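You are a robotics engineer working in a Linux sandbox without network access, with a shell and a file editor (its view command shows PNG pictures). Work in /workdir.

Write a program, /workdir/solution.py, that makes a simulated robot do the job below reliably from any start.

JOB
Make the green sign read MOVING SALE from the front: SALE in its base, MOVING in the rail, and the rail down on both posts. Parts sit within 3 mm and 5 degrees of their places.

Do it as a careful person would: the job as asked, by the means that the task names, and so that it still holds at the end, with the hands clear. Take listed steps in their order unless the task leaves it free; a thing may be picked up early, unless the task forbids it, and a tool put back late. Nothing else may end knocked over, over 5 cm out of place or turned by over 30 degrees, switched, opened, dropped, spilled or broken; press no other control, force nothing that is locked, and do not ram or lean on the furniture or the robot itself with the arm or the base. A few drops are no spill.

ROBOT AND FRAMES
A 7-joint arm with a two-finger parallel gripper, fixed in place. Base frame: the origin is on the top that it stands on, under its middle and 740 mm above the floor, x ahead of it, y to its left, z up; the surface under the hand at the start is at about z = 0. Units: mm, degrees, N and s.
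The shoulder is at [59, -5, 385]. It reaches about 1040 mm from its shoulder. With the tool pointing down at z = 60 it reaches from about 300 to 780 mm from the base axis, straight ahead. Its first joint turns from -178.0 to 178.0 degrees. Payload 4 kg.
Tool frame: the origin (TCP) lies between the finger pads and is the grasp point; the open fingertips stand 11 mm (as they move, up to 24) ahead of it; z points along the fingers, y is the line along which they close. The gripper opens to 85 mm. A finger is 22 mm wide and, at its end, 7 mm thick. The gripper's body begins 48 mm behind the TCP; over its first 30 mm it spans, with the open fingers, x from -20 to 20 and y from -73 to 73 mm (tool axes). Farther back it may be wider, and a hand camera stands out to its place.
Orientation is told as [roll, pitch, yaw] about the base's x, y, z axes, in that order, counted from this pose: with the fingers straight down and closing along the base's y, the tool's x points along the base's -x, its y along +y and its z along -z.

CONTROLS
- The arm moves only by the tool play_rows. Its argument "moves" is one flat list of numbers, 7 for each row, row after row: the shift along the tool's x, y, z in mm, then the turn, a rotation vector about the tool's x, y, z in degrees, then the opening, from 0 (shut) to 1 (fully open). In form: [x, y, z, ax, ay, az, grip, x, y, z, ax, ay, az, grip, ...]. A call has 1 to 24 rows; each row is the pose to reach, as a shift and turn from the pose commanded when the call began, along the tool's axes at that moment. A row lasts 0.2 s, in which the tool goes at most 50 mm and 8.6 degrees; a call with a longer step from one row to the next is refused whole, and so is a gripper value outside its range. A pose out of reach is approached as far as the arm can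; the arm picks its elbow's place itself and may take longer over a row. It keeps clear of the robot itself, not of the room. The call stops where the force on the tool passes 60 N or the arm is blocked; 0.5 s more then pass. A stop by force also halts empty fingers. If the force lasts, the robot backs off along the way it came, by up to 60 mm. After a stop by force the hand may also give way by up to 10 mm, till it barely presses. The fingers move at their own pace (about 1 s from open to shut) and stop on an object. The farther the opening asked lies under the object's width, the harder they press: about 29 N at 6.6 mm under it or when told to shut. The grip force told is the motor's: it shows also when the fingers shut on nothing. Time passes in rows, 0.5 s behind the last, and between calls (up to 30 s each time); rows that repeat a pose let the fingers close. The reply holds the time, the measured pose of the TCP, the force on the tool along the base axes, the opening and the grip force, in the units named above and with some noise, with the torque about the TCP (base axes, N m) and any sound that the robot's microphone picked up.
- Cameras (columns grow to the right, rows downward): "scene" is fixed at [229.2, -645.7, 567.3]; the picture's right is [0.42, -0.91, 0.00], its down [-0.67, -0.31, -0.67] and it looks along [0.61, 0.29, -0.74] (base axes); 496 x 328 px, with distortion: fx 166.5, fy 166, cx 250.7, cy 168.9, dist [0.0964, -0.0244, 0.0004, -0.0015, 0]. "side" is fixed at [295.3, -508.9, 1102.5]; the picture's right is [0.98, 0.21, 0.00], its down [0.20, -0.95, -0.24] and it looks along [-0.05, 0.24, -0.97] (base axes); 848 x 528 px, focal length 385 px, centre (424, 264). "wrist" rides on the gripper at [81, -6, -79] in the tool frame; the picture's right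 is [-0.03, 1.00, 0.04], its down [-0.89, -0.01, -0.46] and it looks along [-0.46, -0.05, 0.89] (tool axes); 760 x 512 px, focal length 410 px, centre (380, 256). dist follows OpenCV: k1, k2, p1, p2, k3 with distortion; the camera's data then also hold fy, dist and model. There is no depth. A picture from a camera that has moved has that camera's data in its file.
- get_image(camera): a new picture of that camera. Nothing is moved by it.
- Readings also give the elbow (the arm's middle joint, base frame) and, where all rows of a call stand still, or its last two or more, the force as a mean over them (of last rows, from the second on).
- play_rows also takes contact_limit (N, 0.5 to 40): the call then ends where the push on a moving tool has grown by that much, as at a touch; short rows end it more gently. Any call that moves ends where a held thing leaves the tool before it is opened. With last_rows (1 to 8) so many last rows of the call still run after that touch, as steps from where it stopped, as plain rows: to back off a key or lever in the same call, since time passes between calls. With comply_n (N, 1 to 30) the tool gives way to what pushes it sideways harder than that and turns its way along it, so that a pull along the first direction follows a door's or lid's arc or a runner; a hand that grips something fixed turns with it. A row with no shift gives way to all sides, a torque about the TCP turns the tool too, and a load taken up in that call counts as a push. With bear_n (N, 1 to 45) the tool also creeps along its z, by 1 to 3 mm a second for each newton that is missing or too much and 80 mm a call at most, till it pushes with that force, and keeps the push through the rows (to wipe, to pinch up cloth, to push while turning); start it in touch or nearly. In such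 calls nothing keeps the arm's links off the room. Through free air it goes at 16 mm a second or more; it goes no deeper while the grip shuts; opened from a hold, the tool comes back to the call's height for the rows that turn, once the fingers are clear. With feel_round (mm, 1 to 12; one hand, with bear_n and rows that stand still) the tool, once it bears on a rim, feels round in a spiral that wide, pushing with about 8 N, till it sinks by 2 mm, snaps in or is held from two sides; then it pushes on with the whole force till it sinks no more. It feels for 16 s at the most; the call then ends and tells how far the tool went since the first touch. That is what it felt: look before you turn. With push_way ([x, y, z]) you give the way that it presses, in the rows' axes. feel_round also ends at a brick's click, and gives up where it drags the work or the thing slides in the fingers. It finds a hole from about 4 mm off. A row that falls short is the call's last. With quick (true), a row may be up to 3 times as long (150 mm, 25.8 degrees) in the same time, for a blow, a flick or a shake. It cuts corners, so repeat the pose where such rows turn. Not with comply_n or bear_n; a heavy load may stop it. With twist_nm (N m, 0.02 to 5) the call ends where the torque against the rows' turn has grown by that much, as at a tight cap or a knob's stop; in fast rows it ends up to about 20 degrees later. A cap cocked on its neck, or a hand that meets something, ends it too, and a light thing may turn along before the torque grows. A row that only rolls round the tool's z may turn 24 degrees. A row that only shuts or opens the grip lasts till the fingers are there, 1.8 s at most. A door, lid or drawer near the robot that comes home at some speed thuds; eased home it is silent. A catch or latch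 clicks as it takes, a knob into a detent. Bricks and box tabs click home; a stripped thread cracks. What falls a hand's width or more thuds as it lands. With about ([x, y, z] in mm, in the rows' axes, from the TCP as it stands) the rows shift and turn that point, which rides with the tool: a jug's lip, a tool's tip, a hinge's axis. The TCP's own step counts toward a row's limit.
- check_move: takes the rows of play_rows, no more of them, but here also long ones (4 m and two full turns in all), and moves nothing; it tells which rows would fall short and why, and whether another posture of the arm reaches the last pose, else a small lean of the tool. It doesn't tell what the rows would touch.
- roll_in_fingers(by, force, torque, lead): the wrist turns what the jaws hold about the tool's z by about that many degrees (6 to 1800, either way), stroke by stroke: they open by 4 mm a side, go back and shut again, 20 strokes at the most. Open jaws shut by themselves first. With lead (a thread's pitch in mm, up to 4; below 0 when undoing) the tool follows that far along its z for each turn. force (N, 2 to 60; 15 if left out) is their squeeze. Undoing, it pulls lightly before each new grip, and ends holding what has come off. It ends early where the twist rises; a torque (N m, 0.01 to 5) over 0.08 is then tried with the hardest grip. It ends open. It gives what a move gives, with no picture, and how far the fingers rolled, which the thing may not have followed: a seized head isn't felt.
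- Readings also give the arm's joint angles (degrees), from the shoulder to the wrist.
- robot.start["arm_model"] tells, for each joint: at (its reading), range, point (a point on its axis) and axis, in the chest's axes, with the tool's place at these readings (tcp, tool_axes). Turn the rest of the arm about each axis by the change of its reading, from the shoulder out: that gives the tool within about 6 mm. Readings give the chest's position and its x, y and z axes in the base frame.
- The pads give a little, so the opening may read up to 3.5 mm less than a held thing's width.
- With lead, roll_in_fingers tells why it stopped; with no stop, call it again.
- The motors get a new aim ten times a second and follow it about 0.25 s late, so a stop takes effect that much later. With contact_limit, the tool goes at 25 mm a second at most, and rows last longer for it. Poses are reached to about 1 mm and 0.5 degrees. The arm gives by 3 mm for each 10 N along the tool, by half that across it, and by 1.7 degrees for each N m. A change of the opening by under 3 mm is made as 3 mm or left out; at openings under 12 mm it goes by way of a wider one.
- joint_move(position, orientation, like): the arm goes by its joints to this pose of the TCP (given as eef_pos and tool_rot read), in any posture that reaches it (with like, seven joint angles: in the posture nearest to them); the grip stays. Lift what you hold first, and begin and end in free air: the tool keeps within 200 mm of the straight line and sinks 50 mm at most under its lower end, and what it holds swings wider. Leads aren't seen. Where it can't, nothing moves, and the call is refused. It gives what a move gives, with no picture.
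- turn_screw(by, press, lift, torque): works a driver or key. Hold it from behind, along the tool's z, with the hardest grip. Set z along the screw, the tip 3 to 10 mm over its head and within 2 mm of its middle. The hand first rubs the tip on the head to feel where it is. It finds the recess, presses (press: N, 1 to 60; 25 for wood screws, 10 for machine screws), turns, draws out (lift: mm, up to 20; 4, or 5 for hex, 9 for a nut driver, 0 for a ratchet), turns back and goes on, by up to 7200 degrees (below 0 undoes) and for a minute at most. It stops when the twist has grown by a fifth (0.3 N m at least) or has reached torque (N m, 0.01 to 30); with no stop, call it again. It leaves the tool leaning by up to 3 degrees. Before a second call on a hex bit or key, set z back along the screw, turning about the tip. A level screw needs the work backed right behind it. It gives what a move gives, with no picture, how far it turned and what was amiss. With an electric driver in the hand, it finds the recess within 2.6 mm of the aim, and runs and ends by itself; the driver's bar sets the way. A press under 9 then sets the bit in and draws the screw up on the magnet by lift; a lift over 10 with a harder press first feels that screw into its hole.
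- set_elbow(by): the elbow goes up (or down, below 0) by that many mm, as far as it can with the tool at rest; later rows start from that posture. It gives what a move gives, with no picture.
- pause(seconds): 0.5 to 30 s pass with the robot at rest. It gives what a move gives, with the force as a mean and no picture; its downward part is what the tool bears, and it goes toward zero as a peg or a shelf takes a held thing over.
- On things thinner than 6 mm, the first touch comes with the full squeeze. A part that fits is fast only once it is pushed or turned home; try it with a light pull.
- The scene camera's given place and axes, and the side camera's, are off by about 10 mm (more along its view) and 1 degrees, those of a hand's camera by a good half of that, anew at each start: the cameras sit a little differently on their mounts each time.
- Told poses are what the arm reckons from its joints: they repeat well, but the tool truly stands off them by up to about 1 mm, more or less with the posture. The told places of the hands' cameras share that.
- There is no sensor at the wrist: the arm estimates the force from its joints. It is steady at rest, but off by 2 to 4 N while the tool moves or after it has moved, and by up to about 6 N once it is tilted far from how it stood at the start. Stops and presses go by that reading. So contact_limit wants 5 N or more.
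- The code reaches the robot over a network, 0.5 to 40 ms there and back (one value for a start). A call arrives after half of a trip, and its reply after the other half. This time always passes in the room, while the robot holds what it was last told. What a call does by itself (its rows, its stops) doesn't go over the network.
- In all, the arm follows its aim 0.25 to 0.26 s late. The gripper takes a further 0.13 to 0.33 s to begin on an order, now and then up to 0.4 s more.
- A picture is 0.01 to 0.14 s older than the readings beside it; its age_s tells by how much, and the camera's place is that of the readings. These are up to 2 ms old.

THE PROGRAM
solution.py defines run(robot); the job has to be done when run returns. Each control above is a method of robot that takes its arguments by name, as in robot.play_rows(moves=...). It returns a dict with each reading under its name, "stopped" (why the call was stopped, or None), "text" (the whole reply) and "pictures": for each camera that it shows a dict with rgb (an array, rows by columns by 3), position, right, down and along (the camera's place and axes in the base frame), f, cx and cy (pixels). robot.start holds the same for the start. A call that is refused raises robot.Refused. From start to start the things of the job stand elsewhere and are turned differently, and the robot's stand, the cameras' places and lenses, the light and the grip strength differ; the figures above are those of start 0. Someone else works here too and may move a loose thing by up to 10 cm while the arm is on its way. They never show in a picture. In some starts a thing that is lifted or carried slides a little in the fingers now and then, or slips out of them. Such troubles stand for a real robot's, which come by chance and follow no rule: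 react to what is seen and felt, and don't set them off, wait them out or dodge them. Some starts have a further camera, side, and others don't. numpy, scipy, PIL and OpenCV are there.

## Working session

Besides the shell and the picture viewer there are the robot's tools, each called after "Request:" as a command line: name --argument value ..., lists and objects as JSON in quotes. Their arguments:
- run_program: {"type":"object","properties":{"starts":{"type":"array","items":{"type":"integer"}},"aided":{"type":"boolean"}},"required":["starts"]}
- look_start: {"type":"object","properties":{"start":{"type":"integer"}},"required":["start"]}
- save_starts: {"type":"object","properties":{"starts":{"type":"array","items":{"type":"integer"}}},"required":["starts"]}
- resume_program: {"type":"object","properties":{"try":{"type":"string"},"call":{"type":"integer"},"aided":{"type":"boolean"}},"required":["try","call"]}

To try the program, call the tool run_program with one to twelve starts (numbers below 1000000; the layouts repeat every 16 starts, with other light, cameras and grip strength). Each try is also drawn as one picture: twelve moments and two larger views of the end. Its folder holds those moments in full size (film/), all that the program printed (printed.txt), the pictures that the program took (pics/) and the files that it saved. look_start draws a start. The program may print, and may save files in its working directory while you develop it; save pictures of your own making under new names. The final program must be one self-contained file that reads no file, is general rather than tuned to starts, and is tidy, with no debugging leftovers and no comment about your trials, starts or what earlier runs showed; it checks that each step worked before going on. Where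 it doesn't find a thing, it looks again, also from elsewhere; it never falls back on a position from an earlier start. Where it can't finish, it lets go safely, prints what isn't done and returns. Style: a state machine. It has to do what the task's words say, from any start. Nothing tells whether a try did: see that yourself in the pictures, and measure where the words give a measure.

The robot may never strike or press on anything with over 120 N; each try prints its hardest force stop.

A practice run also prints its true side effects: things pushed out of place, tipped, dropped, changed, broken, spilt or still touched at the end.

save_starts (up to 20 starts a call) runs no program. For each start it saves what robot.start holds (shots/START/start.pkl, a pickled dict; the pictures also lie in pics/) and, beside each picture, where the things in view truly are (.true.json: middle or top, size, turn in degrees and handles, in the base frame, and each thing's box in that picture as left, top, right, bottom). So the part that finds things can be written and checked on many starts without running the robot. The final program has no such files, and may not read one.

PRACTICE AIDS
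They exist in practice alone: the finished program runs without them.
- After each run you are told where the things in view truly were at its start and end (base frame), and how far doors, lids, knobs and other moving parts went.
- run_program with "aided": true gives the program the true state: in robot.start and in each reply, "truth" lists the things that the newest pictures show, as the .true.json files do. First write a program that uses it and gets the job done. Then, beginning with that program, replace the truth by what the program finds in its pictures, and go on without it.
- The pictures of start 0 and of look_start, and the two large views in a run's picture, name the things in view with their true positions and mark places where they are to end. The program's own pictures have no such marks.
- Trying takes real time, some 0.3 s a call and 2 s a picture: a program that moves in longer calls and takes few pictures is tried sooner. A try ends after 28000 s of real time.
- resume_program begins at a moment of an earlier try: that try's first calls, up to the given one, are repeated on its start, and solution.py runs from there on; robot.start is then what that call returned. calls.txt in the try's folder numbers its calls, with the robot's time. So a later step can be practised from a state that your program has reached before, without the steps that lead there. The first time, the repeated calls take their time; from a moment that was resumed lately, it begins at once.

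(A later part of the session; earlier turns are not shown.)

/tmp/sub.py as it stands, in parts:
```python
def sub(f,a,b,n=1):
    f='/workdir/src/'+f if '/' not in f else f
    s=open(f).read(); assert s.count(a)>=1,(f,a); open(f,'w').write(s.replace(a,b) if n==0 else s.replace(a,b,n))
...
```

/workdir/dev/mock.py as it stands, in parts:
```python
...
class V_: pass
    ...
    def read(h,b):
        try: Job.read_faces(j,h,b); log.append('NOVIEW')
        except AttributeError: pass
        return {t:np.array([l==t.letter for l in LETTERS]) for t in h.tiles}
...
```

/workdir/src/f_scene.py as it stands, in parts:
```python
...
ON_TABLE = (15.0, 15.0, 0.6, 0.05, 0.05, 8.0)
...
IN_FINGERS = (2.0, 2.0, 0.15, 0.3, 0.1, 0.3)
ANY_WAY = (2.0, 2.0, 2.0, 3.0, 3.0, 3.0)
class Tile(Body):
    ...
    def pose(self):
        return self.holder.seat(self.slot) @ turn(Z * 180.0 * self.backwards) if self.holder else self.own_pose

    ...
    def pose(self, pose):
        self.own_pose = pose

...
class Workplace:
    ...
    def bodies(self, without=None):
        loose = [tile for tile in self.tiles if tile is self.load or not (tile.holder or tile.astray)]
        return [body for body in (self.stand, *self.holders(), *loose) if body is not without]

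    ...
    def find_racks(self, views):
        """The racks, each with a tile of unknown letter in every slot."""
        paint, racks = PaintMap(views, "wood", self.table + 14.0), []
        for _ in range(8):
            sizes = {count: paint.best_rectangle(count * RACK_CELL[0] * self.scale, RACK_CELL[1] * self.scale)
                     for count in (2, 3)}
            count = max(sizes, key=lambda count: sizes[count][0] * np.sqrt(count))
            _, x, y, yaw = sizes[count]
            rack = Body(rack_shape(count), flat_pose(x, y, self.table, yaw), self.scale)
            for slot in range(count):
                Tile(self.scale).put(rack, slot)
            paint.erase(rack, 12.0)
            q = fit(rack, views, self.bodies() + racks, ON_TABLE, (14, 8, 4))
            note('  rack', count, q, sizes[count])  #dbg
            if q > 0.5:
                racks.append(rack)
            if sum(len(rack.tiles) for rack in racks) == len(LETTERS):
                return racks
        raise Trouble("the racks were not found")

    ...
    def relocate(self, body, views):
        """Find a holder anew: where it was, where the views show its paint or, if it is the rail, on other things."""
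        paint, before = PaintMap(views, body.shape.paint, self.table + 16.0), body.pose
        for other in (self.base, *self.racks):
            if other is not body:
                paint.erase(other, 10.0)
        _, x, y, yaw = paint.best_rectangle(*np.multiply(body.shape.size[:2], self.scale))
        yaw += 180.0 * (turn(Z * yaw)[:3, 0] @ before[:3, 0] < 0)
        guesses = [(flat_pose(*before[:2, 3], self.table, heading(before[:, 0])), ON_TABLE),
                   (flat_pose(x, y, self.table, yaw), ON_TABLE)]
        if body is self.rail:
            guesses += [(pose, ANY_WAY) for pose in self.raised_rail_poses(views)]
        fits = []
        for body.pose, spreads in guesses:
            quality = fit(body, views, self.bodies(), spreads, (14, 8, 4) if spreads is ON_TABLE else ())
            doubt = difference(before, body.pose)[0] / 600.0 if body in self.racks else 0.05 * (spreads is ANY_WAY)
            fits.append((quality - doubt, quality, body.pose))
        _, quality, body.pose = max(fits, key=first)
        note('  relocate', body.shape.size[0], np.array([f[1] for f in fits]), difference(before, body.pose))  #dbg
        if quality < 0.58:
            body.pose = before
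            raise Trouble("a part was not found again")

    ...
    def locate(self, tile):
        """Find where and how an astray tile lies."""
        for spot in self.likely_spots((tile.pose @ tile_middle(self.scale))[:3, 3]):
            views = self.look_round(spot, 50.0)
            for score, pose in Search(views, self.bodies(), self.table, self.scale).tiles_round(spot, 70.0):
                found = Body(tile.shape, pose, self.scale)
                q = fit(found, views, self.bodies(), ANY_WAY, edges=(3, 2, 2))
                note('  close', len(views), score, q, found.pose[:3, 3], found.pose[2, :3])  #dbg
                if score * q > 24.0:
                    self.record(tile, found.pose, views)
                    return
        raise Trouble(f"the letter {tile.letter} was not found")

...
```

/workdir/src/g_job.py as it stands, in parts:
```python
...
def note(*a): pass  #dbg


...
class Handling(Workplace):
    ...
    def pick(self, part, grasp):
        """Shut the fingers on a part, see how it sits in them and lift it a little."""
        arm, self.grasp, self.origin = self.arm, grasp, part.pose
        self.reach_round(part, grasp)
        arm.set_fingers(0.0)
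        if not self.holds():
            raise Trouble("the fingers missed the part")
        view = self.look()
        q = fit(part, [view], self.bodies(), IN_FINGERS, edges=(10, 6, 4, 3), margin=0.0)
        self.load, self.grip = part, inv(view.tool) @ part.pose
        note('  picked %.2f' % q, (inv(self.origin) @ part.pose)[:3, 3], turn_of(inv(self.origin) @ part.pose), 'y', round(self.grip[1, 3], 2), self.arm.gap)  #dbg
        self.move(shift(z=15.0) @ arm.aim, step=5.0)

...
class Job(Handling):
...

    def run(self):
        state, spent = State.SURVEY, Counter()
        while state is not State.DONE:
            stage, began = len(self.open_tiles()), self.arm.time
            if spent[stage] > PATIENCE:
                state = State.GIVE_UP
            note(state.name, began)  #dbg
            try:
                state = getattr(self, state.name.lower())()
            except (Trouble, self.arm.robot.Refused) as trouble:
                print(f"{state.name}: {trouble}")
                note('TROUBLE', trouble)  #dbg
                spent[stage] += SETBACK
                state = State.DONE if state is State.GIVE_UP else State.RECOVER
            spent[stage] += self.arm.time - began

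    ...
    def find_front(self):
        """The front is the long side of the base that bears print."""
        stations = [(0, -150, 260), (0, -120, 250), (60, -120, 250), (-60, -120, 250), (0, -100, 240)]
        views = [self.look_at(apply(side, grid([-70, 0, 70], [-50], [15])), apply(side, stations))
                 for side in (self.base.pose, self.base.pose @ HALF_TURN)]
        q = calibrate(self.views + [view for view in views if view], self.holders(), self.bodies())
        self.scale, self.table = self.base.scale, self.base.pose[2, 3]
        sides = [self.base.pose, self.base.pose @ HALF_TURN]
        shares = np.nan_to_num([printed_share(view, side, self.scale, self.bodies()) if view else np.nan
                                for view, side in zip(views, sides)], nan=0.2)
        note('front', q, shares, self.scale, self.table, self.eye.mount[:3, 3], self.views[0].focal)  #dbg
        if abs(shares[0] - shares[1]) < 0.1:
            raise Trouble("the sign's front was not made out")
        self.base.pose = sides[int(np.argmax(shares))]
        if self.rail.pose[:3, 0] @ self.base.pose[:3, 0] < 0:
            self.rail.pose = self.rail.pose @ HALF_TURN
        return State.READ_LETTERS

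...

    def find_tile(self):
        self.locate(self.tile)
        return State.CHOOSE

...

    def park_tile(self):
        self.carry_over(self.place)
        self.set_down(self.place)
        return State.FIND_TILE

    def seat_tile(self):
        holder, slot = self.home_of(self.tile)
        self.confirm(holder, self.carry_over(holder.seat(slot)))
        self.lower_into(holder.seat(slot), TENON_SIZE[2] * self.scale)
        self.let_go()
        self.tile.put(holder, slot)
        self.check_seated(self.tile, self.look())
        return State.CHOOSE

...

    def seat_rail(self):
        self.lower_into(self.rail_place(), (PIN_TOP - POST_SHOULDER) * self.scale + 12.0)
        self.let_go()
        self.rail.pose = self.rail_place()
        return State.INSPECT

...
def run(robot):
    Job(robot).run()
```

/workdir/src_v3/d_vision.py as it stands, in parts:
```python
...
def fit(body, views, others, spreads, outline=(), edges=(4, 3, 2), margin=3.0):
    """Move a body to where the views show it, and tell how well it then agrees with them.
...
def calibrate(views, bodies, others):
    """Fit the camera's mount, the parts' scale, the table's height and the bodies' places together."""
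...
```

```bash
cd /workdir && cat src/c_shapes.py src/e_letters.py src/e_search.py
```

```text
# ---------------------------------------------------------------- shapes
# Sizes at scale 1; all parts share one scale, which is measured. A part's origin is the middle of its
# underside, a tile's the middle of its shoulder. x runs along the part and the front faces -y.

BASE_SIZE = (430.0, 100.0, 30.0)
RAIL_SIZE = (420.0, 34.0, 22.0)
TILE_SIZE = (50.0, 12.0, 62.0)
TENON_SIZE = (32.0, 12.0, 12.0)
RACK_CELL = (66.0, 56.0, 22.0)
SLOT_PITCH, SLOT_LENGTH, SLOT_WIDTH = 56.0, 33.6, 14.2
POST_X, POST_RADIUS, POST_SHOULDER, PIN_RADIUS, PIN_TOP = 190.0, 14.0, 104.0, 6.0, 139.0


class Shape:
    """Boxes that hide what lies behind them, and points along the edges that a camera can find."""

    def __init__(self, paint=None, size=None, slots=()):
        self.paint, self.size, self.slots = paint, size, slots
        self.boxes = np.zeros((0, 2, 3))
        self.edges = np.zeros(0, [("point", float, 3), ("along", float, 3), ("face", float, 3), ("flank", float, 3),
                                  ("depth", float), ("contrast", float), ("sharp", bool), ("outline", bool)])

    def add_edge(self, start, end, face, flank, spacing, depth=0.0, contrast=0.0, sharp=True, outline=False):
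        """An edge between two faces, given by their normals. `contrast` is +1 if it gets lighter towards the flank."""
        start, end = np.array(start, float), np.array(end, float)
        count = max(3, int(norm(end - start) / spacing))
        rows = [(start + (end - start) * part, unit(end - start), face, flank, depth, contrast, sharp, outline)
                for part in np.arange(1, count + 1) / (count + 1)]
        self.edges = np.append(self.edges, np.array(rows, self.edges.dtype))

    def add_box(self, size, x=0.0, y=0.0, z=0.0, spacing=None, standing=True):
        """A box with the middle of its underside at x, y, z. Of a standing box only the top edges are sharp."""
        half = np.array(size) / 2.0
        middle = np.array([x, y, z + half[2]])
        self.boxes = np.append(self.boxes, [[middle - half, middle + half]], axis=0)
        if spacing is None:
            return
        for face, flank in itertools.combinations([Z, X, -X, Y, -Y, -Z], 2):
            if face @ flank == 0:
                centre, reach = middle + (face + flank) * half, np.cross(face, flank) * half
                self.add_edge(centre - reach, centre + reach, face, flank, spacing, depth=abs(flank @ size),
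                              sharp=face[2] > 0 or not standing, outline=True)

    def add_mouths(self):
        half = np.array([SLOT_LENGTH, SLOT_WIDTH, 0.0]) / 2.0
        for x, inward in itertools.product(self.slots, [X, -X, Y, -Y]):
            centre, reach = [x, 0.0, self.size[2]] - inward * half, np.cross(Z, inward) * half
            self.add_edge(centre - reach, centre + reach, Z, inward, 4.0, contrast=-1.0)


def slot_row(count, pitch):
    return (np.arange(count) - (count - 1) / 2.0) * pitch


def base_shape():
    shape = Shape("green", BASE_SIZE, slot_row(4, SLOT_PITCH))
    shape.add_box(BASE_SIZE, spacing=7.0)
    shape.add_mouths()
    for x in (-POST_X, POST_X):
        shape.add_box((2 * POST_RADIUS, 2 * POST_RADIUS, POST_SHOULDER), x)
        shape.add_box((2 * PIN_RADIUS, 2 * PIN_RADIUS, PIN_TOP), x)
    return shape


def rail_shape():
    shape = Shape("green", RAIL_SIZE, slot_row(6, SLOT_PITCH))
    shape.add_box(RAIL_SIZE, spacing=6.0)
    shape.add_mouths()
    return shape


def rack_shape(count):
    shape = Shape("wood", (count * RACK_CELL[0], *RACK_CELL[1:]), slot_row(count, RACK_CELL[0]))
    shape.add_box(shape.size, spacing=5.0)
    return shape


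def tile_shape():
    shape = Shape("ivory", TILE_SIZE)
    shape.add_box(TILE_SIZE, spacing=2.0, standing=False)
    shape.add_box(TENON_SIZE, z=-TENON_SIZE[2])
    return shape


def tile_middle(scale):
    return shift(z=TILE_SIZE[2] / 2.0 * scale)


def fingertip(gap):
    """How far the fingertips stand ahead of the TCP."""
    return np.interp(gap, [0.0, 12.0, 25.0, 35.0, 50.0, 65.0, 85.0], [24.3, 24.2, 23.5, 22.6, 20.4, 17.1, 11.0])


def finger_shape(gap):
    """The two finger pads, in the tool frame."""
    shape, tip, length = Shape(), fingertip(gap), 37.4
    for side in (-1.0, 1.0):
        inner, seam, outer = side * (gap / 2.0 + np.array([0.1, 1.6, 6.7]))
        out = side * Y
        shape.add_edge((-11, inner, tip - 30), (-11, inner, tip - 4), -out, -X, 1.5, contrast=1.0)
        shape.add_edge((-7, inner, tip), (7, inner, tip), -out, Z, 1.5, contrast=1.0)
        shape.add_edge((11, seam, tip), (11, outer, tip), X, Z, 1.0, contrast=1.0)
        shape.add_edge((11, seam, tip - length), (11, outer, tip - length), X, -Z, 1.0, contrast=-1.0)
        shape.add_edge((11, seam, tip - length), (11, seam, tip - 2), X, -out, 2.0, contrast=-1.0)
        shape.add_edge((11, outer, tip - length), (11, outer, tip - 14), X, out, 2.0, contrast=-1.0)
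    return shape


def hand_boxes(gap):
    """Boxes round the pads, the fingers, the gripper's body, the hand camera and the wrist, in the tool frame."""
    half, tip = gap / 2.0, fingertip(gap)
    one_side = [[(-11, half, tip - 38), (11, half + 8, tip)],
                [(-9, half + 7, tip - 38), (9, half + 17, tip - 8)],
                [(-14, half + 1, tip - 56), (14, half + 27, tip - 36)],
                [(-20, half + 3, -85), (20, min(75, half + 52), tip - 52)]]
    other_side = [[(low[0], -high[1], low[2]), (high[0], -low[1], high[2])] for low, high in one_side]
    body = [[(-20, -40, -80), (20, 40, -48)], [(-42, -66, -150), (42, 66, -78)],
            [(-100, -48, -330), (48, 48, -150)], [(40, -28, -130), (112, 28, -66)]]
    return np.array(one_side + other_side + body, float)


class Body:
    """A shape at a pose. A holder lists the tile in each of its slots."""

    def __init__(self, shape, pose, scale=1.0):
        self.shape, self.pose, self.scale = shape, pose, scale
        self.tiles = [None] * len(shape.slots)

    def seat(self, slot):
        """The pose of a tile that stands in a slot and faces the front."""
        return self.pose @ shift(self.shape.slots[slot] * self.scale, 0.0, self.shape.size[2] * self.scale)

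    def boxes(self):
        """The boxes of the body and of its tiles, in its own frame."""
        width, thick, height = TILE_SIZE
        tiles = [[(x - width / 2, -thick / 2 - 1, self.shape.size[2]), (x + width / 2, thick / 2 + 1, self.shape.size[2] + height)]
                 for x, tile in zip(self.shape.slots, self.tiles) if tile]
        return np.concatenate([self.shape.boxes, np.reshape(tiles, (-1, 2, 3))]) * self.scale

    def edges(self):
        """The body's edge points, with those of its tiles where the slots are snug, as the sign's are."""
        edges = [self.shape.edges]
        for x, tile in zip(self.shape.slots, self.tiles):
            if tile and self.shape.paint == "green":
                edges.append(tile.shape.edges[::2].copy())
                edges[-1]["point"] += x, 0.0, self.shape.size[2]
                edges[-1]["outline"] = False
        return np.concatenate(edges)


def hidden(eye, points, pose, boxes):
    """Which points lie behind any of the boxes, seen from the eye."""
    back = inv(pose)
    eye = apply(back, eye)
    rays = apply(back, points) - eye
    rays = np.where(np.abs(rays) < 1e-9, 1e-9, rays)
    cuts = (boxes[None] - eye) / rays[:, None, None, :]
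    enter, leave = cuts.min(axis=2).max(axis=2), cuts.max(axis=2).min(axis=2)
    return ((enter < leave) & (enter > 0.0) & (enter < 1.0 - 0.8 / norm(rays)[:, None])).any(axis=1)


def placed_boxes(solids):
    """Middles, axes and half sizes of the boxes in a list of (pose, boxes)."""
    middles = np.concatenate([apply(pose, boxes.mean(axis=1)) for pose, boxes in solids])
    axes = np.concatenate([np.repeat(pose[None, :3, :3], len(boxes), axis=0) for pose, boxes in solids])
    halves = np.concatenate([(boxes[:, 1] - boxes[:, 0]) / 2.0 for _, boxes in solids])
    return middles, axes.transpose(0, 2, 1), halves


def lowest(solids):
    """The height of the lowest corner in a list of (pose, boxes)."""
    middles, axes, halves = placed_boxes(solids)
    return np.min(middles[:, 2] - (np.abs(axes[:, :, 2]) * halves).sum(axis=1))


def clearance(solids, others):
    """A lower bound of the distance between two lists of (pose, boxes); negative if they overlap."""
    (middle_a, axes_a, half_a), (middle_b, axes_b, half_b) = placed_boxes(solids), placed_boxes(others)
    a, b = np.indices((len(middle_a), len(middle_b))).reshape(2, -1)
    crossed = np.cross(axes_a[a][:, :, None], axes_b[b][:, None]).reshape(-1, 9, 3)
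    ways = unit(np.concatenate([axes_a[a], axes_b[b], crossed + 1e-6], axis=1))
    apart = np.abs(ways @ (middle_b[b] - middle_a[a])[:, :, None])
    for axes, half in ((axes_a[a], half_a[a]), (axes_b[b], half_b[b])):
        apart -= np.abs(ways @ axes.transpose(0, 2, 1)) @ half[:, :, None]
    return apart.max(axis=1).min()


# ---------------------------------------------------------------- letters

BASE_WORD, RAIL_WORD = "SALE", "MOVING"
LETTERS = BASE_WORD + RAIL_WORD
TYPEFACE = {
    RAIL_WORD: """
        ............. ............. ............. .....+++..... ............. .............
        ............. ............. +##.......##+ .....###..... ..++......++. .....+++.....
        .+++.....+++. ...+#####+... .##+.....+##. .....###..... .+###....+##. ..+######+...
        .###....+###. ..####+####.. .###.....###. .....###..... .+###+...+##. .+###+++###..
        .###+...####. .+##.....##+. .+##.....##+. .....###..... .+####...+##. .###.....##..
        .####...#+##. .##+.....+##. ..##+...+##.. .....###..... .+#+##+..+##. .##..........
        .##+#..+#+##. +##.......##. ..###...###.. .....###..... .+#++##..+##. .##..........
        .##.#+.##.##. +##.......##. ..+##...##+.. .....###..... .+#+.##+.+##. .##....+++++.
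        .##.##.#+.##. +##.......##. ...##+.+##... .....###..... .+#+..##.+##. .##....#####.
        .##.+#+#..##. .##......+##. ...+##.+##... .....###..... .+#+..+##+##. .##+.....+##.
        .##.+###..##. .##+.....##+. ...+##.##+... .....###..... .+#+...##+##. .+##.....+##.
        .##..##+..##. .+##+..+###.. ....##+##.... .....###..... .+#+...+####. ..+##++++##+.
        .#+..+#...#+. ..+######+... ....+###+.... .....###..... .+#+....####. ...+######+..
        ............. ....++++..... .....###..... .....###..... .+#+.....##+. .............
        ............. ............. ......+...... .....+#+..... ............. .............""",
    BASE_WORD: """
        ............. ............. ..++......... .............
        ...+#####+... .....+++..... .+##+........ .+##########.
        ..#########.. ....+###+.... .+##+........ .##########+.
        .###....+##+. ....####+.... .+##+........ .###.........
        .###.....+... ....##.##.... .+##+........ .###.........
        .###+........ ...+#+.##+... .+##+........ .###.........
        .+####++..... ...##+.+##... .+##+........ .###+++++++..
        ..+#######+.. ..+##...##... .+##+........ .##########..
        .....++####+. ..+##...##+.. .+##+........ .###+++++++..
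        .........###. ..#########.. .+##+........ .###.........
        .........+##. .+##+++++##.. .+##+........ .###.........
        .##+.....+##. .###.....##+. .+##+........ .###.........
        .###+++++##+. .##+.....+##. .+##+........ .###++++####.
        ..+#######+.. .##.......##. .+##########. .###########.
        ....+++++.... ............. .+##########. .++++++......""",
}


def face_ink(view, pose, scale, others):
    """The red on the front face of a tile at a pose, in 1 mm cells, and which cells are in sight."""
    face = pose @ shift(y=-TILE_SIZE[1] / 2.0 * scale)
    pixels, seen = face_patch(view, face, np.arange(-24.0, 25.0) * scale, np.arange(58.0, 3.0, -1.0) * scale, others)
    return sample(view.mask("red"), pixels), seen


def glyph(letter):
    """A letter's ink in 1 mm cells; a character of TYPEFACE stands for 3 x 3 mm."""
    word = next(word for word in TYPEFACE if letter in word)
    rows = TYPEFACE[word].split()[word.index(letter)::len(word)]
    cells = np.array([[".+#".index(mark) / 2.0 for mark in row] for row in rows], np.float32)
    return cv2.resize(np.pad(cells, 1), None, fx=3, fy=3)


def likeness(ink):
    """The correlation of a face's ink with each of LETTERS."""
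    ink = blurred(np.pad(ink.astype(np.float32), 3), 1.0)
    return np.array([cv2.matchTemplate(ink, glyph(letter), cv2.TM_CCOEFF_NORMED).max() for letter in LETTERS])


def read_face(view, pose, scale, others):
    """The likeness to LETTERS of the front face of a tile at a pose; all zero if no letter shows there."""
    ink, seen = face_ink(view, pose, scale, others)
    legible = seen.mean() > 0.8 and ink.mean() > 0.04 and likeness(ink).max() > 0.7
    return likeness(ink) if legible else np.zeros(len(LETTERS))


def printed_share(view, pose, scale, others):
    """How much of the front face of a sign base at a pose is covered by light print."""
    face = pose @ shift(y=-BASE_SIZE[1] / 2.0 * scale)
    pixels, seen = face_patch(view, face, np.arange(-90.0, 91.0) * scale, np.arange(7.0, 24.0) * scale, others)
    light = sample(view.image, pixels).mean(axis=2)[seen]
    return np.mean(light > 1.5 * np.percentile(light, 25)) if len(light) > 600 else np.nan


# ---------------------------------------------------------------- finding a fallen part

class Search:
    """Finds a tile or the rail in what the known bodies leave unexplained in some views."""

    BORDER = np.delete(grid([-21, 0, 21], [0], [4, 31, 58]), 4, axis=0)
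    TENON = grid([-10, 0, 10], [0], [-8])

    def __init__(self, views, bodies, table, scale):
        self.views, self.table, self.scale = views, table, scale
        self.random = np.random.default_rng(0)
        shape = tile_shape()
        shape.add_box(TENON_SIZE, z=-TENON_SIZE[2], spacing=3.0)
        self.tile_edges = shape.edges[2::6]
        self.masks = [self.explain(view, bodies) for view in views]

    def explain(self, view, bodies):
        """Three masks: where no known edge or upright thing is, where the bare table should be, and what is strange."""
        eye, size = view.pose[:3, 3], view.limits // 2
        rays = view.rays(2.0 * grid(range(size[1]), range(size[0]))[:, ::-1] + 0.5)
        ground = eye + rays * ((self.table - 5.0 - eye[2]) / np.minimum(rays[:, 2], -0.05))[:, None]

        def covered(solids, margin):
            mask = np.any([hidden(eye, ground, pose, boxes + [[-margin], [margin]]) for pose, boxes in solids], axis=0)
            return cv2.resize(mask.reshape(size[1], -1).astype(np.float32), tuple(view.limits.tolist()))

        blocks = [(body.pose, body.boxes()[:1]) for body in bodies if body.tiles]
        rest = [(body.pose, body.boxes()[1:] if body.tiles else body.boxes()) for body in bodies]
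        clear = 1.0 - covered(rest + [(view.tool, hand_boxes(view.gap)[:8])], 3.0)
        bare, painted = clear * (1.0 - covered(blocks, 2.0)), clear * covered(blocks, -2.0)
        lines = ramp(norm(blurred(view.edge_field, 1.0)), 0.3, 0.6)
        return bare + painted, bare, bare * lines + 0.3 * painted * view.mask("ivory")

    def suspects(self, spot, radius, count):
        """The points within a radius of a spot round which the views show the most that is strange."""
        points = grid(*[np.arange(-radius, radius, 6.0)] * 2, [10.0, 25.0, 40.0, 55.0]) + [*spot[:2], self.table]
        total, seen = np.zeros((2, len(points)))
        for view, (usable, _, strange) in zip(self.views, self.masks):
            blur = 24.0 * view.focal / (view.pose[2, 3] - self.table)
            maps = np.dstack([blurred(strange, blur), blurred(strange, 2.5 * blur), blurred(usable, blur)])
            near, far, sight = sample(maps, view.project(points)).T * view.shows(points)
            total, seen = total + np.sqrt(near) - np.sqrt(far), seen + sight
        evidence = total / (seen + 0.7)
        for _ in range(count):
            point = points[np.argmax(evidence)]
            evidence[norm((points - point)[:, :2]) < 35.0] = -1.0
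            yield point

    def support(self, edges, poses, blur):
        """How well the views show a part's edges, for each of many poses of it."""
        total = np.zeros(len(poses))
        for view, (usable, _, _) in self.facing(poses):
            field = blurred(view.edge_field * usable[..., None], blur) * np.hypot(1.0, blur / 2.0)
            support, seen = view.edge_support(edges, self.scale, poses, field)
            total += (support * seen).sum(axis=1)
        return total

    def facing(self, poses):
        """The views, with their masks, that look towards these poses."""
        return [(view, masks) for view, masks in zip(self.views, self.masks) if view.shows(poses[:50, :3, 3], margin=None).any()]

    def tile_scores(self, middles, blur):
        """How well edges and paint agree with a tile at each of many poses. In doubt, a hidden tenon is underneath."""
        poses = middles @ inv(tile_middle(self.scale))
        points = np.concatenate([self.BORDER, self.TENON]) * self.scale
        points = points @ poses[:, :3, :3].transpose(0, 2, 1) + poses[:, None, :3, 3]
        total = np.minimum(0.0, points[..., 2].min(axis=1) - self.table - 2.0) + 5.0 * np.minimum(0.0, poses[:, 2, 2])
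        for view, (usable, bare, _) in self.facing(poses):
            border, tenon = np.split(view.project(points), [len(self.BORDER)], axis=1)
            total += 0.7 * sample(usable * (view.mask("ivory") - 1.0), border).sum(axis=1)
            total += 0.7 * sample(bare * (view.mask("wood") - 0.4), tenon).sum(axis=1)
        return total + self.support(self.tile_edges, poses, blur)

    def breed(self, poses, scores, lookalikes, turn_step):
        """The best score and pose after rounds in which the best poses are varied, a little and to their lookalikes."""
        for blur, keep in ((4.0, 800), (4.0, 400), (4.0, 200), (2.5, 200), (2.5, 100), (1.5, 60), (1.5, 20), (1.0, 10)):
            best = poses[np.argsort(-scores(poses, blur))[:keep]]
            best = np.concatenate([best] + [best[:keep // 5] @ lookalike for lookalike in lookalikes])
            steps = self.random.normal(size=(2, 8 * len(best), 3)) * blur
            poses = np.concatenate([best, np.repeat(best, 8, axis=0) @ many_poses(0.6 * steps[0], turn_step * steps[1])])
        return max(zip(scores(poses, 1.0), poses), key=first)

    def tile_near(self, point):
        """Score and pose of the best supported tile round a point, however it lies."""
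        turns = Rotation.from_quat(self.random.normal(size=(40000, 4))).as_rotvec(degrees=True)
        middles = many_poses(self.random.normal(point, 11.0, turns.shape), turns)
        score, middle = self.breed(middles, self.tile_scores, [DOWN, turn(Y * 90.0)], 1.8)
        return score, middle @ inv(tile_middle(self.scale))

    def rail_near(self, rail):
        """The best supported pose of the rail near its last one; it is about upright, and may lie on other things."""
        steps = self.random.normal([0.0, 0.0, 15.0, 0.0, 0.0, 0.0], [40.0, 40.0, 12.0, 1.0, 2.0, 5.0], (30000, 6))
        poses, edges = rail.pose @ many_poses(steps[:, :3], steps[:, 3:]), rail.edges()[::8]
        lookalikes = [shift(x * self.scale) for x in (-SLOT_PITCH, SLOT_PITCH)]
        return self.breed(poses, partial(self.support, edges), lookalikes, np.array([0.6, 0.2, 0.2]))[1]

    def tiles_round(self, spot, radius):
        """Scores and poses of possible tiles at a spot and within a radius of it, the best first."""
        points = [spot, *self.suspects(spot, radius, int(np.sqrt(radius / 7.0)))]
        return sorted(map(self.tile_near, points), key=first, reverse=True) if self.views else []
```

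```bash
cd /workdir && cat src/d_vision.py; cat /tmp/sub.py; cat dev/snap.py dev/rec.py; ls dev
```

```text
# ---------------------------------------------------------------- seeing

def camera_pose(picture):
    pose = shift(*picture["position"])
    axes = np.column_stack([picture["right"], picture["down"], picture["along"]])
    pose[:3, :3] = Rotation.from_matrix(axes).as_matrix()
    return pose


def sample(image, pixels):
    """The image's values at pixel places of any array shape."""
    flat = pixels.reshape(len(pixels), -1, 2).astype(np.float32)
    values = [cv2.remap(image, rows, None, cv2.INTER_LINEAR, borderMode=cv2.BORDER_REPLICATE)
              for rows in np.array_split(flat, len(flat) // 30000 + 1)]
    return np.concatenate(values).reshape(pixels.shape[:-1] + image.shape[2:])


def blurred(image, blur):
    return cv2.GaussianBlur(image, (0, 0), blur)


def ramp(values, low, high):
    return np.clip((values - low) / (high - low), 0.0, 1.0)


class Eye:
    """The wrist camera: where it truly sits on the hand, and its colour cast."""

    def __init__(self, arm):
        self.arm = arm
        self.told_mount = inv(arm.pose) @ camera_pose(arm.robot.start["pictures"]["wrist"])
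        self.mount = self.told_mount
        self.white = np.ones(3, np.float32)

    def look(self):
        return View(self, self.arm.robot.get_image(camera="wrist")["pictures"]["wrist"], self.arm.gap)


class View:
    """One picture of the wrist camera."""

    def __init__(self, eye, picture, gap):
        self.eye, self.gap = eye, gap
        self.tool = camera_pose(picture) @ inv(eye.told_mount)
        self.focal, self.centre = picture["f"], np.array([picture["cx"], picture["cy"]]) - 0.5
        self.image = blurred(np.asarray(picture["rgb"], np.float32), 0.7)
        self.limits = np.array(self.image.shape[1::-1])
        self.masks = {}

    @property
    def pose(self):
        return self.tool @ self.eye.mount

    def project(self, points):
        local = apply(inv(self.pose), points)
        return self.centre + self.focal * local[..., :2] / np.maximum(local[..., 2:], 1.0)

    def rays(self, pixels):
        flat = (np.asarray(pixels, float) - self.centre) / self.focal
        return np.concatenate([flat, np.ones_like(flat[..., :1])], axis=-1) @ self.pose[:3, :3].T

    def shows(self, points, bodies=(), margin=3.0):
        """Which points are in the picture and not behind the hand, grown by `margin`, or one of the bodies."""
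        pixels, eye = self.project(points), self.pose[:3, 3]
        seen = ((pixels > 4.0) & (pixels < self.limits - 5.0)).all(axis=1)
        solids = [(body.pose, body.boxes()) for body in bodies]
        if margin is not None:
            solids.append((self.tool, hand_boxes(self.gap)[:8] + np.array([[-margin], [margin]])))
        for pose, boxes in solids:
            seen[seen] = ~hidden(eye, points[seen], pose, boxes)
        return seen

    def mask(self, paint):
        """How well each pixel matches a paint, from 0 to 1."""
        if not self.masks:
            red, green, blue = np.moveaxis(np.log(self.image / self.eye.white + 4.0), 2, 0)
            self.masks = {"green": ramp(green - 0.8 * red - 0.2 * blue, 0.07, 0.19),
                          "wood": ramp(red - blue, 0.18, 0.36) * ramp(red - green, 0.04, 0.14),
                          "red": ramp(red - green, 0.15, 0.7)}
            light = ramp(green - np.percentile(green, 70), -1.0, -0.7)
            self.masks["ivory"] = light * (1.0 - self.masks["green"]) * (1.0 - ramp(red - blue, 0.25, 0.45))
        return self.masks[paint]

    @cached_property
    def edge_field(self):
        """The way that crisp edges run at each pixel, as cosine and sine of twice their angle; faint ones count too."""
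        light = np.log(self.image + 25.0)
        slope, crisp = (np.array(np.gradient(image, axis=(0, 1))) for image in (light, light - blurred(light, 4.0)))
        down, right = np.where((slope ** 2).sum(axis=0) < (crisp ** 2).sum(axis=0), slope, crisp)
        xx, yy, xy = (right * right).mean(axis=2), (down * down).mean(axis=2), (right * down).mean(axis=2)
        grain = 5.0 * np.median(xx + yy) + 0.004 ** 2
        return np.dstack([yy - xx, -2.0 * xy]) * (1.6 / (cv2.dilate(xx + yy, np.ones((5, 5))) + grain))[..., None]

    def edge_support(self, edges, scale, poses, field):
        """For each of many poses of a part and each of its edge points: the picture's support, and how well it is seen."""
        if len(poses) > 1000:
            halves = [self.edge_support(edges, scale, half, field) for half in np.array_split(poses, 2)]
            return np.concatenate(halves, axis=1)
        local = (inv(self.pose) @ poses).astype(np.float32)
        points, along, face, flank = [edges[name].astype(np.float32) @ local[:, :3, :3].transpose(0, 2, 1)
                                      for name in ("point", "along", "face", "flank")]
        points = points * scale + local[:, None, :3, 3]
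        flat = points[..., :2] / points[..., 2:]
        pixels = self.centre + self.focal * flat
        run = along[..., :2] - flat * along[..., 2:]
        x, y = np.moveaxis(unit(run), 2, 0)
        field = sample(field, pixels)
        facing = ((points * face).sum(axis=2) < 0) | ((points * flank).sum(axis=2) < 0)
        inside = ((pixels > 2.0) & (pixels < self.limits - 3.0)).all(axis=2)
        return field[..., 0] * (x * x - y * y) + field[..., 1] * 2.0 * x * y, norm(run) * (facing & inside)


class Trace:
    """The edge points of one body that a view shows, and where the picture has them."""

    def __init__(self, view, body, others, outline, margin=3.0):
        self.view, self.body = view, body
        edges = body.edges()
        points = edges["point"] * body.scale
        sight = unit(apply(inv(body.pose), view.pose[:3, 3]) - points)
        face, flank = (sight * edges["face"]).sum(axis=1), (sight * edges["flank"]).sum(axis=1)
        pixels = self.pixels_of(points)
        along = unit(self.pixels_of(points + edges["along"]) - pixels)
        normal = along[:, ::-1] * [1.0, -1.0]
        outward = edges["flank"] + edges["face"] if outline else np.cross(edges["face"], np.cross(edges["flank"], edges["face"]))
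        normal *= np.sign(((self.pixels_of(points + outward) - pixels) * normal).sum(axis=1))[:, None]
        if outline:
            keep = edges["outline"] & ((face > 0) != (flank > 0))
        else:
            foot = self.pixels_of(points - edges["face"] * edges["depth"][:, None])
            width = np.abs(((foot - pixels) * normal).sum(axis=1))
            keep = edges["sharp"] & (face > 0.05) & ~((flank > 0) & (width > 0.5) & (width < 4.0))
        keep[keep] = view.shows(apply(body.pose, (points + 2.0 * edges["face"])[keep]), {body, *others}, margin)
        self.edges, self.pixels, self.along, self.normal = edges[keep], pixels[keep], along[keep], normal[keep]
        self.found = self.pixels
        self.valid = np.zeros(len(self.pixels), bool)

    def pixels_of(self, points):
        return self.view.project(apply(self.body.pose, points))

    def profiles(self, image, reach):
        across, beside = np.arange(-reach, reach + 1.0), np.array([-1.5, 0.0, 1.5])
        pixels = (self.pixels[:, None, None] + self.normal[:, None, None] * across[:, None, None]
                  + self.along[:, None, None] * beside[:, None])
        return sample(image, pixels).mean(axis=2)

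    def take_peaks(self, strength, least):
        reach = strength.shape[1] // 2
        left, middle, right = strength[:, :-2], strength[:, 1:-1], strength[:, 2:]
        offsets = np.arange(1.0 - reach, reach)
        peaks = middle * (middle >= left) * (middle > right) * (middle > least)
        best = np.arange(len(peaks)), np.argmax(peaks * np.exp(-(offsets / reach) ** 2), axis=1)
        bend = np.minimum(left[best] + right[best] - 2.0 * middle[best], -1e-6)
        offset = offsets[best[1]] + np.clip(0.5 * (left[best] - right[best]) / bend, -0.5, 0.5)
        self.found, self.valid = self.pixels + self.normal * offset[:, None], peaks[best] > 0

    def find_outline(self, reach):
        """Look for the end of the body's paint within `reach` pixels."""
        if len(self.pixels):
            paint = self.profiles(self.view.mask(self.body.shape.paint), reach + 3)
            self.take_peaks((paint[:, :-4] + paint[:, 1:-3] - paint[:, 3:-1] - paint[:, 4:]) / 2.0, 0.4)
        return self

    def find_edges(self, reach):
        """Look for a step in brightness or colour within `reach` pixels."""
        if len(self.pixels):
            colours = self.profiles(self.view.image, reach + 2)
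            steps = (colours[:, 2:] - colours[:, :-2]) / 2.0
            contrast = self.edges["contrast"][:, None]
            self.take_peaks(np.where(contrast == 0, norm(steps) / np.sqrt(3.0), steps.mean(axis=2) * contrast), 2.0)
        return self

    def errors(self):
        pixels = self.pixels_of(self.edges["point"] * self.body.scale)
        return ((pixels - self.found) * self.normal).sum(axis=1)[self.valid]


def adjust(place, values, spreads, traces, tolerance):
    """Robust least squares: the values, each near zero by its spread, with which `place` best fits the traces."""
    spreads = np.asarray(spreads, float)

    def errors(trial):
        place(trial)
        return np.concatenate([trace.errors() for trace in traces])

    now = errors(values)
    slopes = np.column_stack([(errors(values + 0.01 * step) - now) / 0.01 for step in np.eye(len(values))])
    change = np.zeros(len(values))
    for loosen in (4.0, 2.0, 1.0, 1.0, 1.0):
        weights = 0.3 / (1.0 + ((now + slopes @ change) / (tolerance * loosen)) ** 2) ** 2
        weighted = slopes.T * weights
        change = -np.linalg.solve(weighted @ slopes + np.diag(spreads ** -2), weighted @ now + values / spreads ** 2)
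    place(values + change)
    return values + change


def agreement(traces, tolerance):
    """The share of the edge points in view that were found where they belong."""
    good = sum(np.count_nonzero(np.abs(trace.errors()) < tolerance) for trace in traces)
    return good / max(25, sum(len(trace.pixels) for trace in traces))


def nudged(pose, values):
    return pose @ shift(*values[:3]) @ turn(values[3:6])


def find_fingers(views):
    """Shift the camera's mount till the open fingers' edges lie where the pictures have them."""
    view = views[0]
    light = np.log(np.max([each.image.mean(axis=2) for each in views], axis=0) + 10.0)
    for step, span in ((1.8, 27.0), (0.4, 2.4)):
        trace = Trace(view, Body(finger_shape(view.gap), view.tool), (), False, None)
        local = apply(inv(view.eye.mount), trace.edges["point"])
        offsets = grid(*[np.arange(-span, span + 0.1, step)] * 3)
        moved = (local - offsets[:, None]).astype(np.float32)
        pixels = view.centre + view.focal * moved[..., :2] / moved[..., 2:]
        smooth, across = blurred(light, 2.0 * step), trace.normal * 3.0 * step
        score = (sample(smooth, pixels + across) - sample(smooth, pixels - across)) @ trace.edges["contrast"]
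        view.eye.mount = view.eye.mount @ shift(*offsets[np.argmax(score)])


def find_white(views):
    """Take the colour cast from the lighter half of what the views show, which is mostly the table."""
    colours = np.concatenate([view.image[::6, ::6].reshape(-1, 3) for view in views])
    colours = colours[colours.max(axis=1) < 250.0]
    white = np.median(colours[colours.sum(axis=1) > np.median(colours.sum(axis=1))], axis=0)
    views[0].eye.white = white / white.mean()


class PaintMap:
    """Where the views show one paint, as a map of a level plane."""

    CELL = 4.0
    XS, YS = np.arange(-350.0, 1100.0, CELL), np.arange(-1000.0, 1000.0, CELL)

    def __init__(self, views, paint, height):
        self.points = grid(self.XS, self.YS, [height])
        total, count = np.zeros((2, len(self.points)), np.float32)
        for view in views:
            seen = view.shows(self.points)
            pixels = view.project(self.points).reshape(len(self.XS), -1, 2)
            total += seen * sample(view.mask(paint), pixels).ravel()
            count += seen
        self.evidence = (total + 0.03) / (count + 0.1)

    def best_rectangle(self, length, width):
        """Score, x, y and yaw of the best place for a painted rectangle with bare surroundings."""
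        cells = int((length / 2.0 + 30.0) / self.CELL)
        offsets = grid(*[np.arange(-cells, cells + 1) * self.CELL] * 2, [0.0])
        evidence, found = self.evidence.reshape(len(self.XS), -1), []
        for yaw in np.arange(0.0, 180.0, 3.0):
            outside = (np.abs(apply(turn(-Z * yaw), offsets)[:, :2]) - [length / 2.0, width / 2.0]).max(axis=1)
            inside, ring = outside < 2.0, (outside > 12.0) & (outside < 24.0)
            kernel = inside / inside.sum() - ring / ring.sum()
            scores = cv2.filter2D(evidence, -1, kernel.reshape(2 * cells + 1, -1)).ravel()
            found.append((scores.max(), *self.points[scores.argmax(), :2], yaw))
        return max(found)

    def erase(self, body, margin):
        half = np.array(body.shape.size[:2]) * body.scale / 2.0 + margin
        self.evidence[(np.abs(apply(inv(body.pose), self.points)[:, :2]) < half).all(axis=1)] = 0.0


def fit(body, views, others, spreads, outline=(), edges=(4, 3, 2), margin=3.0):
    """Move a body to where the views show it, and tell how well it then agrees with them.

    `spreads` say how far it may shift and turn along its own axes; `outline` and `edges` are the
    reaches in pixels of the coarse rounds, by its paint, and of the fine ones.
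    """
    start, values = body.pose, np.zeros(6)

    def place(trial):
        body.pose = nudged(start, trial)

    for reach in outline:
        traces = [Trace(view, body, others, True, margin).find_outline(reach) for view in views]
        values = adjust(place, values, spreads, traces, reach / 3.0)
    for reach in edges:
        traces = [Trace(view, body, others, False, margin).find_edges(reach) for view in views]
        values = adjust(place, values, spreads, traces, reach / 3.0)
    return agreement(traces, 1.3)


def calibrate(views, bodies, others):
    """Fit the camera's mount, the parts' scale, the table's height and the bodies' places together."""
    eye, starts, scale = views[0].eye, [body.pose for body in bodies], bodies[0].scale
    so_far = inv(eye.told_mount) @ eye.mount
    values = np.concatenate([so_far[:3, 3], turn_of(so_far), np.zeros(2 + 3 * len(bodies))])
    spreads = [6.0] * 3 + [0.6] * 3 + [5.0, 8.0] + [15.0, 15.0, 4.0] * len(bodies)
    pads = finger_shape(FULL_GAP)

    def place(trial):
        eye.mount = nudged(eye.told_mount, trial)
        for body, start, (x, y, yaw) in zip(bodies, starts, trial[8:].reshape(-1, 3)):
            body.scale, body.pose = scale + trial[6] / 100.0, start @ flat_pose(x, y, trial[7], yaw)

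    for reach, outline in ((24, True), (14, True), (8, True), (5, True), (4, False), (3, False), (2, False)):
        traces = [Trace(view, body, others, outline) for view in views for body in bodies]
        traces = [trace.find_outline(reach) if outline else trace.find_edges(reach) for trace in traces]
        fingers = [Trace(view, Body(pads, view.tool), (), False, None).find_edges(min(reach, 4)) for view in views]
        values = adjust(place, values, spreads, traces + fingers, reach / 3.0)
    return min(agreement(traces, 1.3), agreement(fingers, 1.3))


def face_patch(view, pose, xs, zs, others):
    """Pixel places of a grid on the x-z plane of a pose, and which of them are in sight."""
    points = apply(pose, grid(zs, [0.0], xs)[:, ::-1])
    seen = view.shows(points - 1.5 * pose[:3, 1], others) & (unit(view.pose[:3, 3] - points) @ pose[:3, 1] < -0.15)
    return view.project(points).reshape(len(zs), -1, 2), seen.reshape(len(zs), -1)


def sub(f,a,b,n=1):
    f='/workdir/src/'+f if '/' not in f else f
    s=open(f).read(); assert s.count(a)>=1,(f,a); open(f,'w').write(s.replace(a,b) if n==0 else s.replace(a,b,n))
def cut(f,a,b,new):
    f='/workdir/src/'+f if '/' not in f else f
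    s=open(f).read(); i=s.index(a); k=s.index(b,i); open(f,'w').write(s[:i]+new+s[k:])
def _snap(job):
    H=job.holders() if job.base else []
    H=[job.base,job.rail,*job.racks] if job.base else []
    return dict(mount=job.eye.mount.copy(),white=job.eye.white.copy(),table=job.table,scale=job.scale,
        holders=[(len(h.tiles),h.pose.copy()) for h in H],
        tiles=[(t.letter,H.index(t.holder) if t.holder else None,t.slot,t.backwards,t.pose.copy(),t.astray) for t in job.tiles or [t for r in job.racks for t in r.tiles if t]],
        load=None if job.load is None else ('rail' if job.load is job.rail else job.tiles.index(job.load)),
        grip=None if job.grip is None else job.grip.copy(),grasp=tuple(job.grasp) if getattr(job,'grasp',None) else None,
        target=(H.index(job.target[0]),job.target[1]) if getattr(job,'target',None) else None,
        tile=job.tiles.index(job.tile) if getattr(job,'tile',None) in job.tiles else None,
        reading={k:v for k,v in job.arm.reading.items() if k!='pictures'},opening=job.arm.opening,
        caller=[f.name for f in __import__('traceback').extract_stack()[-7:-2]])


# ---- development recorder
import pickle as _pickle, time as _time, traceback as _tb
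np.set_printoptions(precision=2, suppress=True, linewidth=170)
_REC=[]
class _Rec:
    def __init__(s, robot):
        s._r=robot; s.start=robot.start; s.Refused=robot.Refused; s._log=[('start',{},s._pack(robot.start))]
    def _pack(s,r):
        r=dict(r); r['pictures']={c:{**p,'rgb':None} for c,p in r.get('pictures',{}).items()}; return r
    def __getattr__(s,name):
        def call(**kw):
            try: r=getattr(s._r,name)(**kw)
            except s.Refused as e:
                s._log.append((name,kw,str(e))); note('      >> REFUSED',name,e); raise
            s._log.append((name,kw,s._pack(r)))
            x=[l for l in r['text'].split('\n') if not l.startswith(_KNOWN)]
            x=[l for l in x if "changed by as much" not in l]
            if x: note('      >>',' | '.join(x)[:200])
            return r
        return call
_run=run
def run(robot):
    r=_Rec(robot); _REC.append(r); t=_time.time()
    try: _run(r)
    finally:
        _pickle.dump(r._log,open('log.pkl','wb')); _pickle.dump(_SNAPS,open('snaps.pkl','wb')); print('real %.0f s cpu %.0f s'%(_time.time()-t,_time.process_time()))
_KNOWN=('time_s','eef_pos','tool_rot','force','mean force','wrist_torque','finger_gap','grip_force','joint angles','elbow','joints allow','chest ','taken')
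_out=open('notes.txt','w')
def note(*a):
    print(len(_REC[0]._log)-1,*[round(float(x),3) if isinstance(x,(float,np.floating)) else x for x in a],file=_out,flush=True)
_SNAPS={}
_look0=Workplace.look
def _look(self):
    v=_look0(self); _SNAPS[len(_REC[0]._log)-1]=_snap(self); return v
Workplace.look=_look
anom.py
drop.py
dropcase.py
dropposes.pkl
drops
e1.py
e2.py
e3.py
layouts.txt
lib0.py
mkdrops.py
mock.py
mont.py
off.py
raildrop.py
rec.py
replay.py
snap.py
x_run.py
```

```bash
cd /workdir && cat > /tmp/e1.py <<'EOF'
exec(open('/tmp/sub.py').read())
sub('f_scene.py','        if quality < 0.58:\n            body.pose = before','        if quality < (0.58 if body is self.rail else 0.45):\n            body.pose = before')
sub('f_scene.py','''            q = fit(rack, views, self.bodies() + racks, ON_TABLE, (14, 8, 4))
            note('  rack', count, q, sizes[count])  #dbg
            if q > 0.5:''','''            quality = fit(rack, views, self.bodies() + racks, ON_TABLE, (14, 8, 4))
            note('  rack', count, quality, sizes[count])  #dbg
            if quality > 0.5:''')
sub('f_scene.py','''                q = fit(found, views, self.bodies(), ANY_WAY, edges=(3, 2, 2))
                note('  close', len(views), score, q, found.pose[:3, 3], found.pose[2, :3])  #dbg
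                if score * q > 24.0:''','''                quality = fit(found, views, self.bodies(), ANY_WAY, edges=(3, 2, 2))
                note('  close', len(views), score, quality, found.pose[:3, 3], found.pose[2, :3])  #dbg
                if score * quality > 24.0:''')
sub('g_job.py','''        q = fit(part, [view], self.bodies(), IN_FINGERS, edges=(10, 6, 4, 3), margin=0.0)
''','''        fit(part, [view], self.bodies(), IN_FINGERS, edges=(10, 6, 4, 3), margin=0.0)
''')
sub('g_job.py',"note('  picked %.2f' % q,","note('  picked',")
sub('g_job.py','''        q = calibrate(self.views + [view''','''        calibrate(self.views + [view''')
sub('g_job.py',"note('front', q, shares","note('front', shares")
sub('g_job.py','''    def run(self):
        state,''','''    def run(self):
        """Go from state to state; a step that goes wrong leads to RECOVER, and a lack of progress to GIVE_UP."""
        state,''')
sub('g_job.py','''    def find_tile(self):
''','''    def find_tile(self):
        """Look for a tile that has slipped away or has been parked."""
''')
sub('g_job.py','''    def park_tile(self):
''','''    def park_tile(self):
        """Set the held tile down on the table, to take it with a better grasp."""
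''')
sub('g_job.py','''    def seat_tile(self):
''','''    def seat_tile(self):
        """Stand the held tile in its slot, and see that it is there."""
''')
sub('g_job.py','''    def seat_rail(self):
''','''    def seat_rail(self):
        """Lower the rail over the pins till both posts bear it."""
''')
sub('g_job.py','''def run(robot):
''','''def run(robot):
    """Do the job."""
''')
EOF
python3 /tmp/e1.py && ./build.sh && ls; ls runs | tail -5; d=$(ls -d runs/*/ | tail -1); ls $d; ls $d/* | head -30
```

```text
1825 solution.py
build.sh
dev
lay.py
m.png
m_scene.png
m_side.png
m_wrist.png
pics
runs
shots
solution.py
src
src_railfirst
src_v2
src_v3
start0
021_start54
021_start55
021_start56
021_start57
021_start59
calls.txt
film
film.png
log.pkl
notes.txt
pics
printed.txt
snaps.pkl
solution.py
runs/021_start59//calls.txt
runs/021_start59//film.png
runs/021_start59//log.pkl
runs/021_start59//notes.txt
runs/021_start59//printed.txt
runs/021_start59//snaps.pkl
runs/021_start59//solution.py

runs/021_start59//film:
00_0s.png
01_44s.png
02_82s.png
03_141s.png
04_223s.png
05_308s.png
06_433s.png
07_594s.png
08_798s.png
09_984s.png
10_1159s.png
11_1294s.png

runs/021_start59//pics:
000_scene.json
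000_scene.png
000_side.json
000_side.png
000_wrist.json
000_wrist.png
004_wrist.json
```

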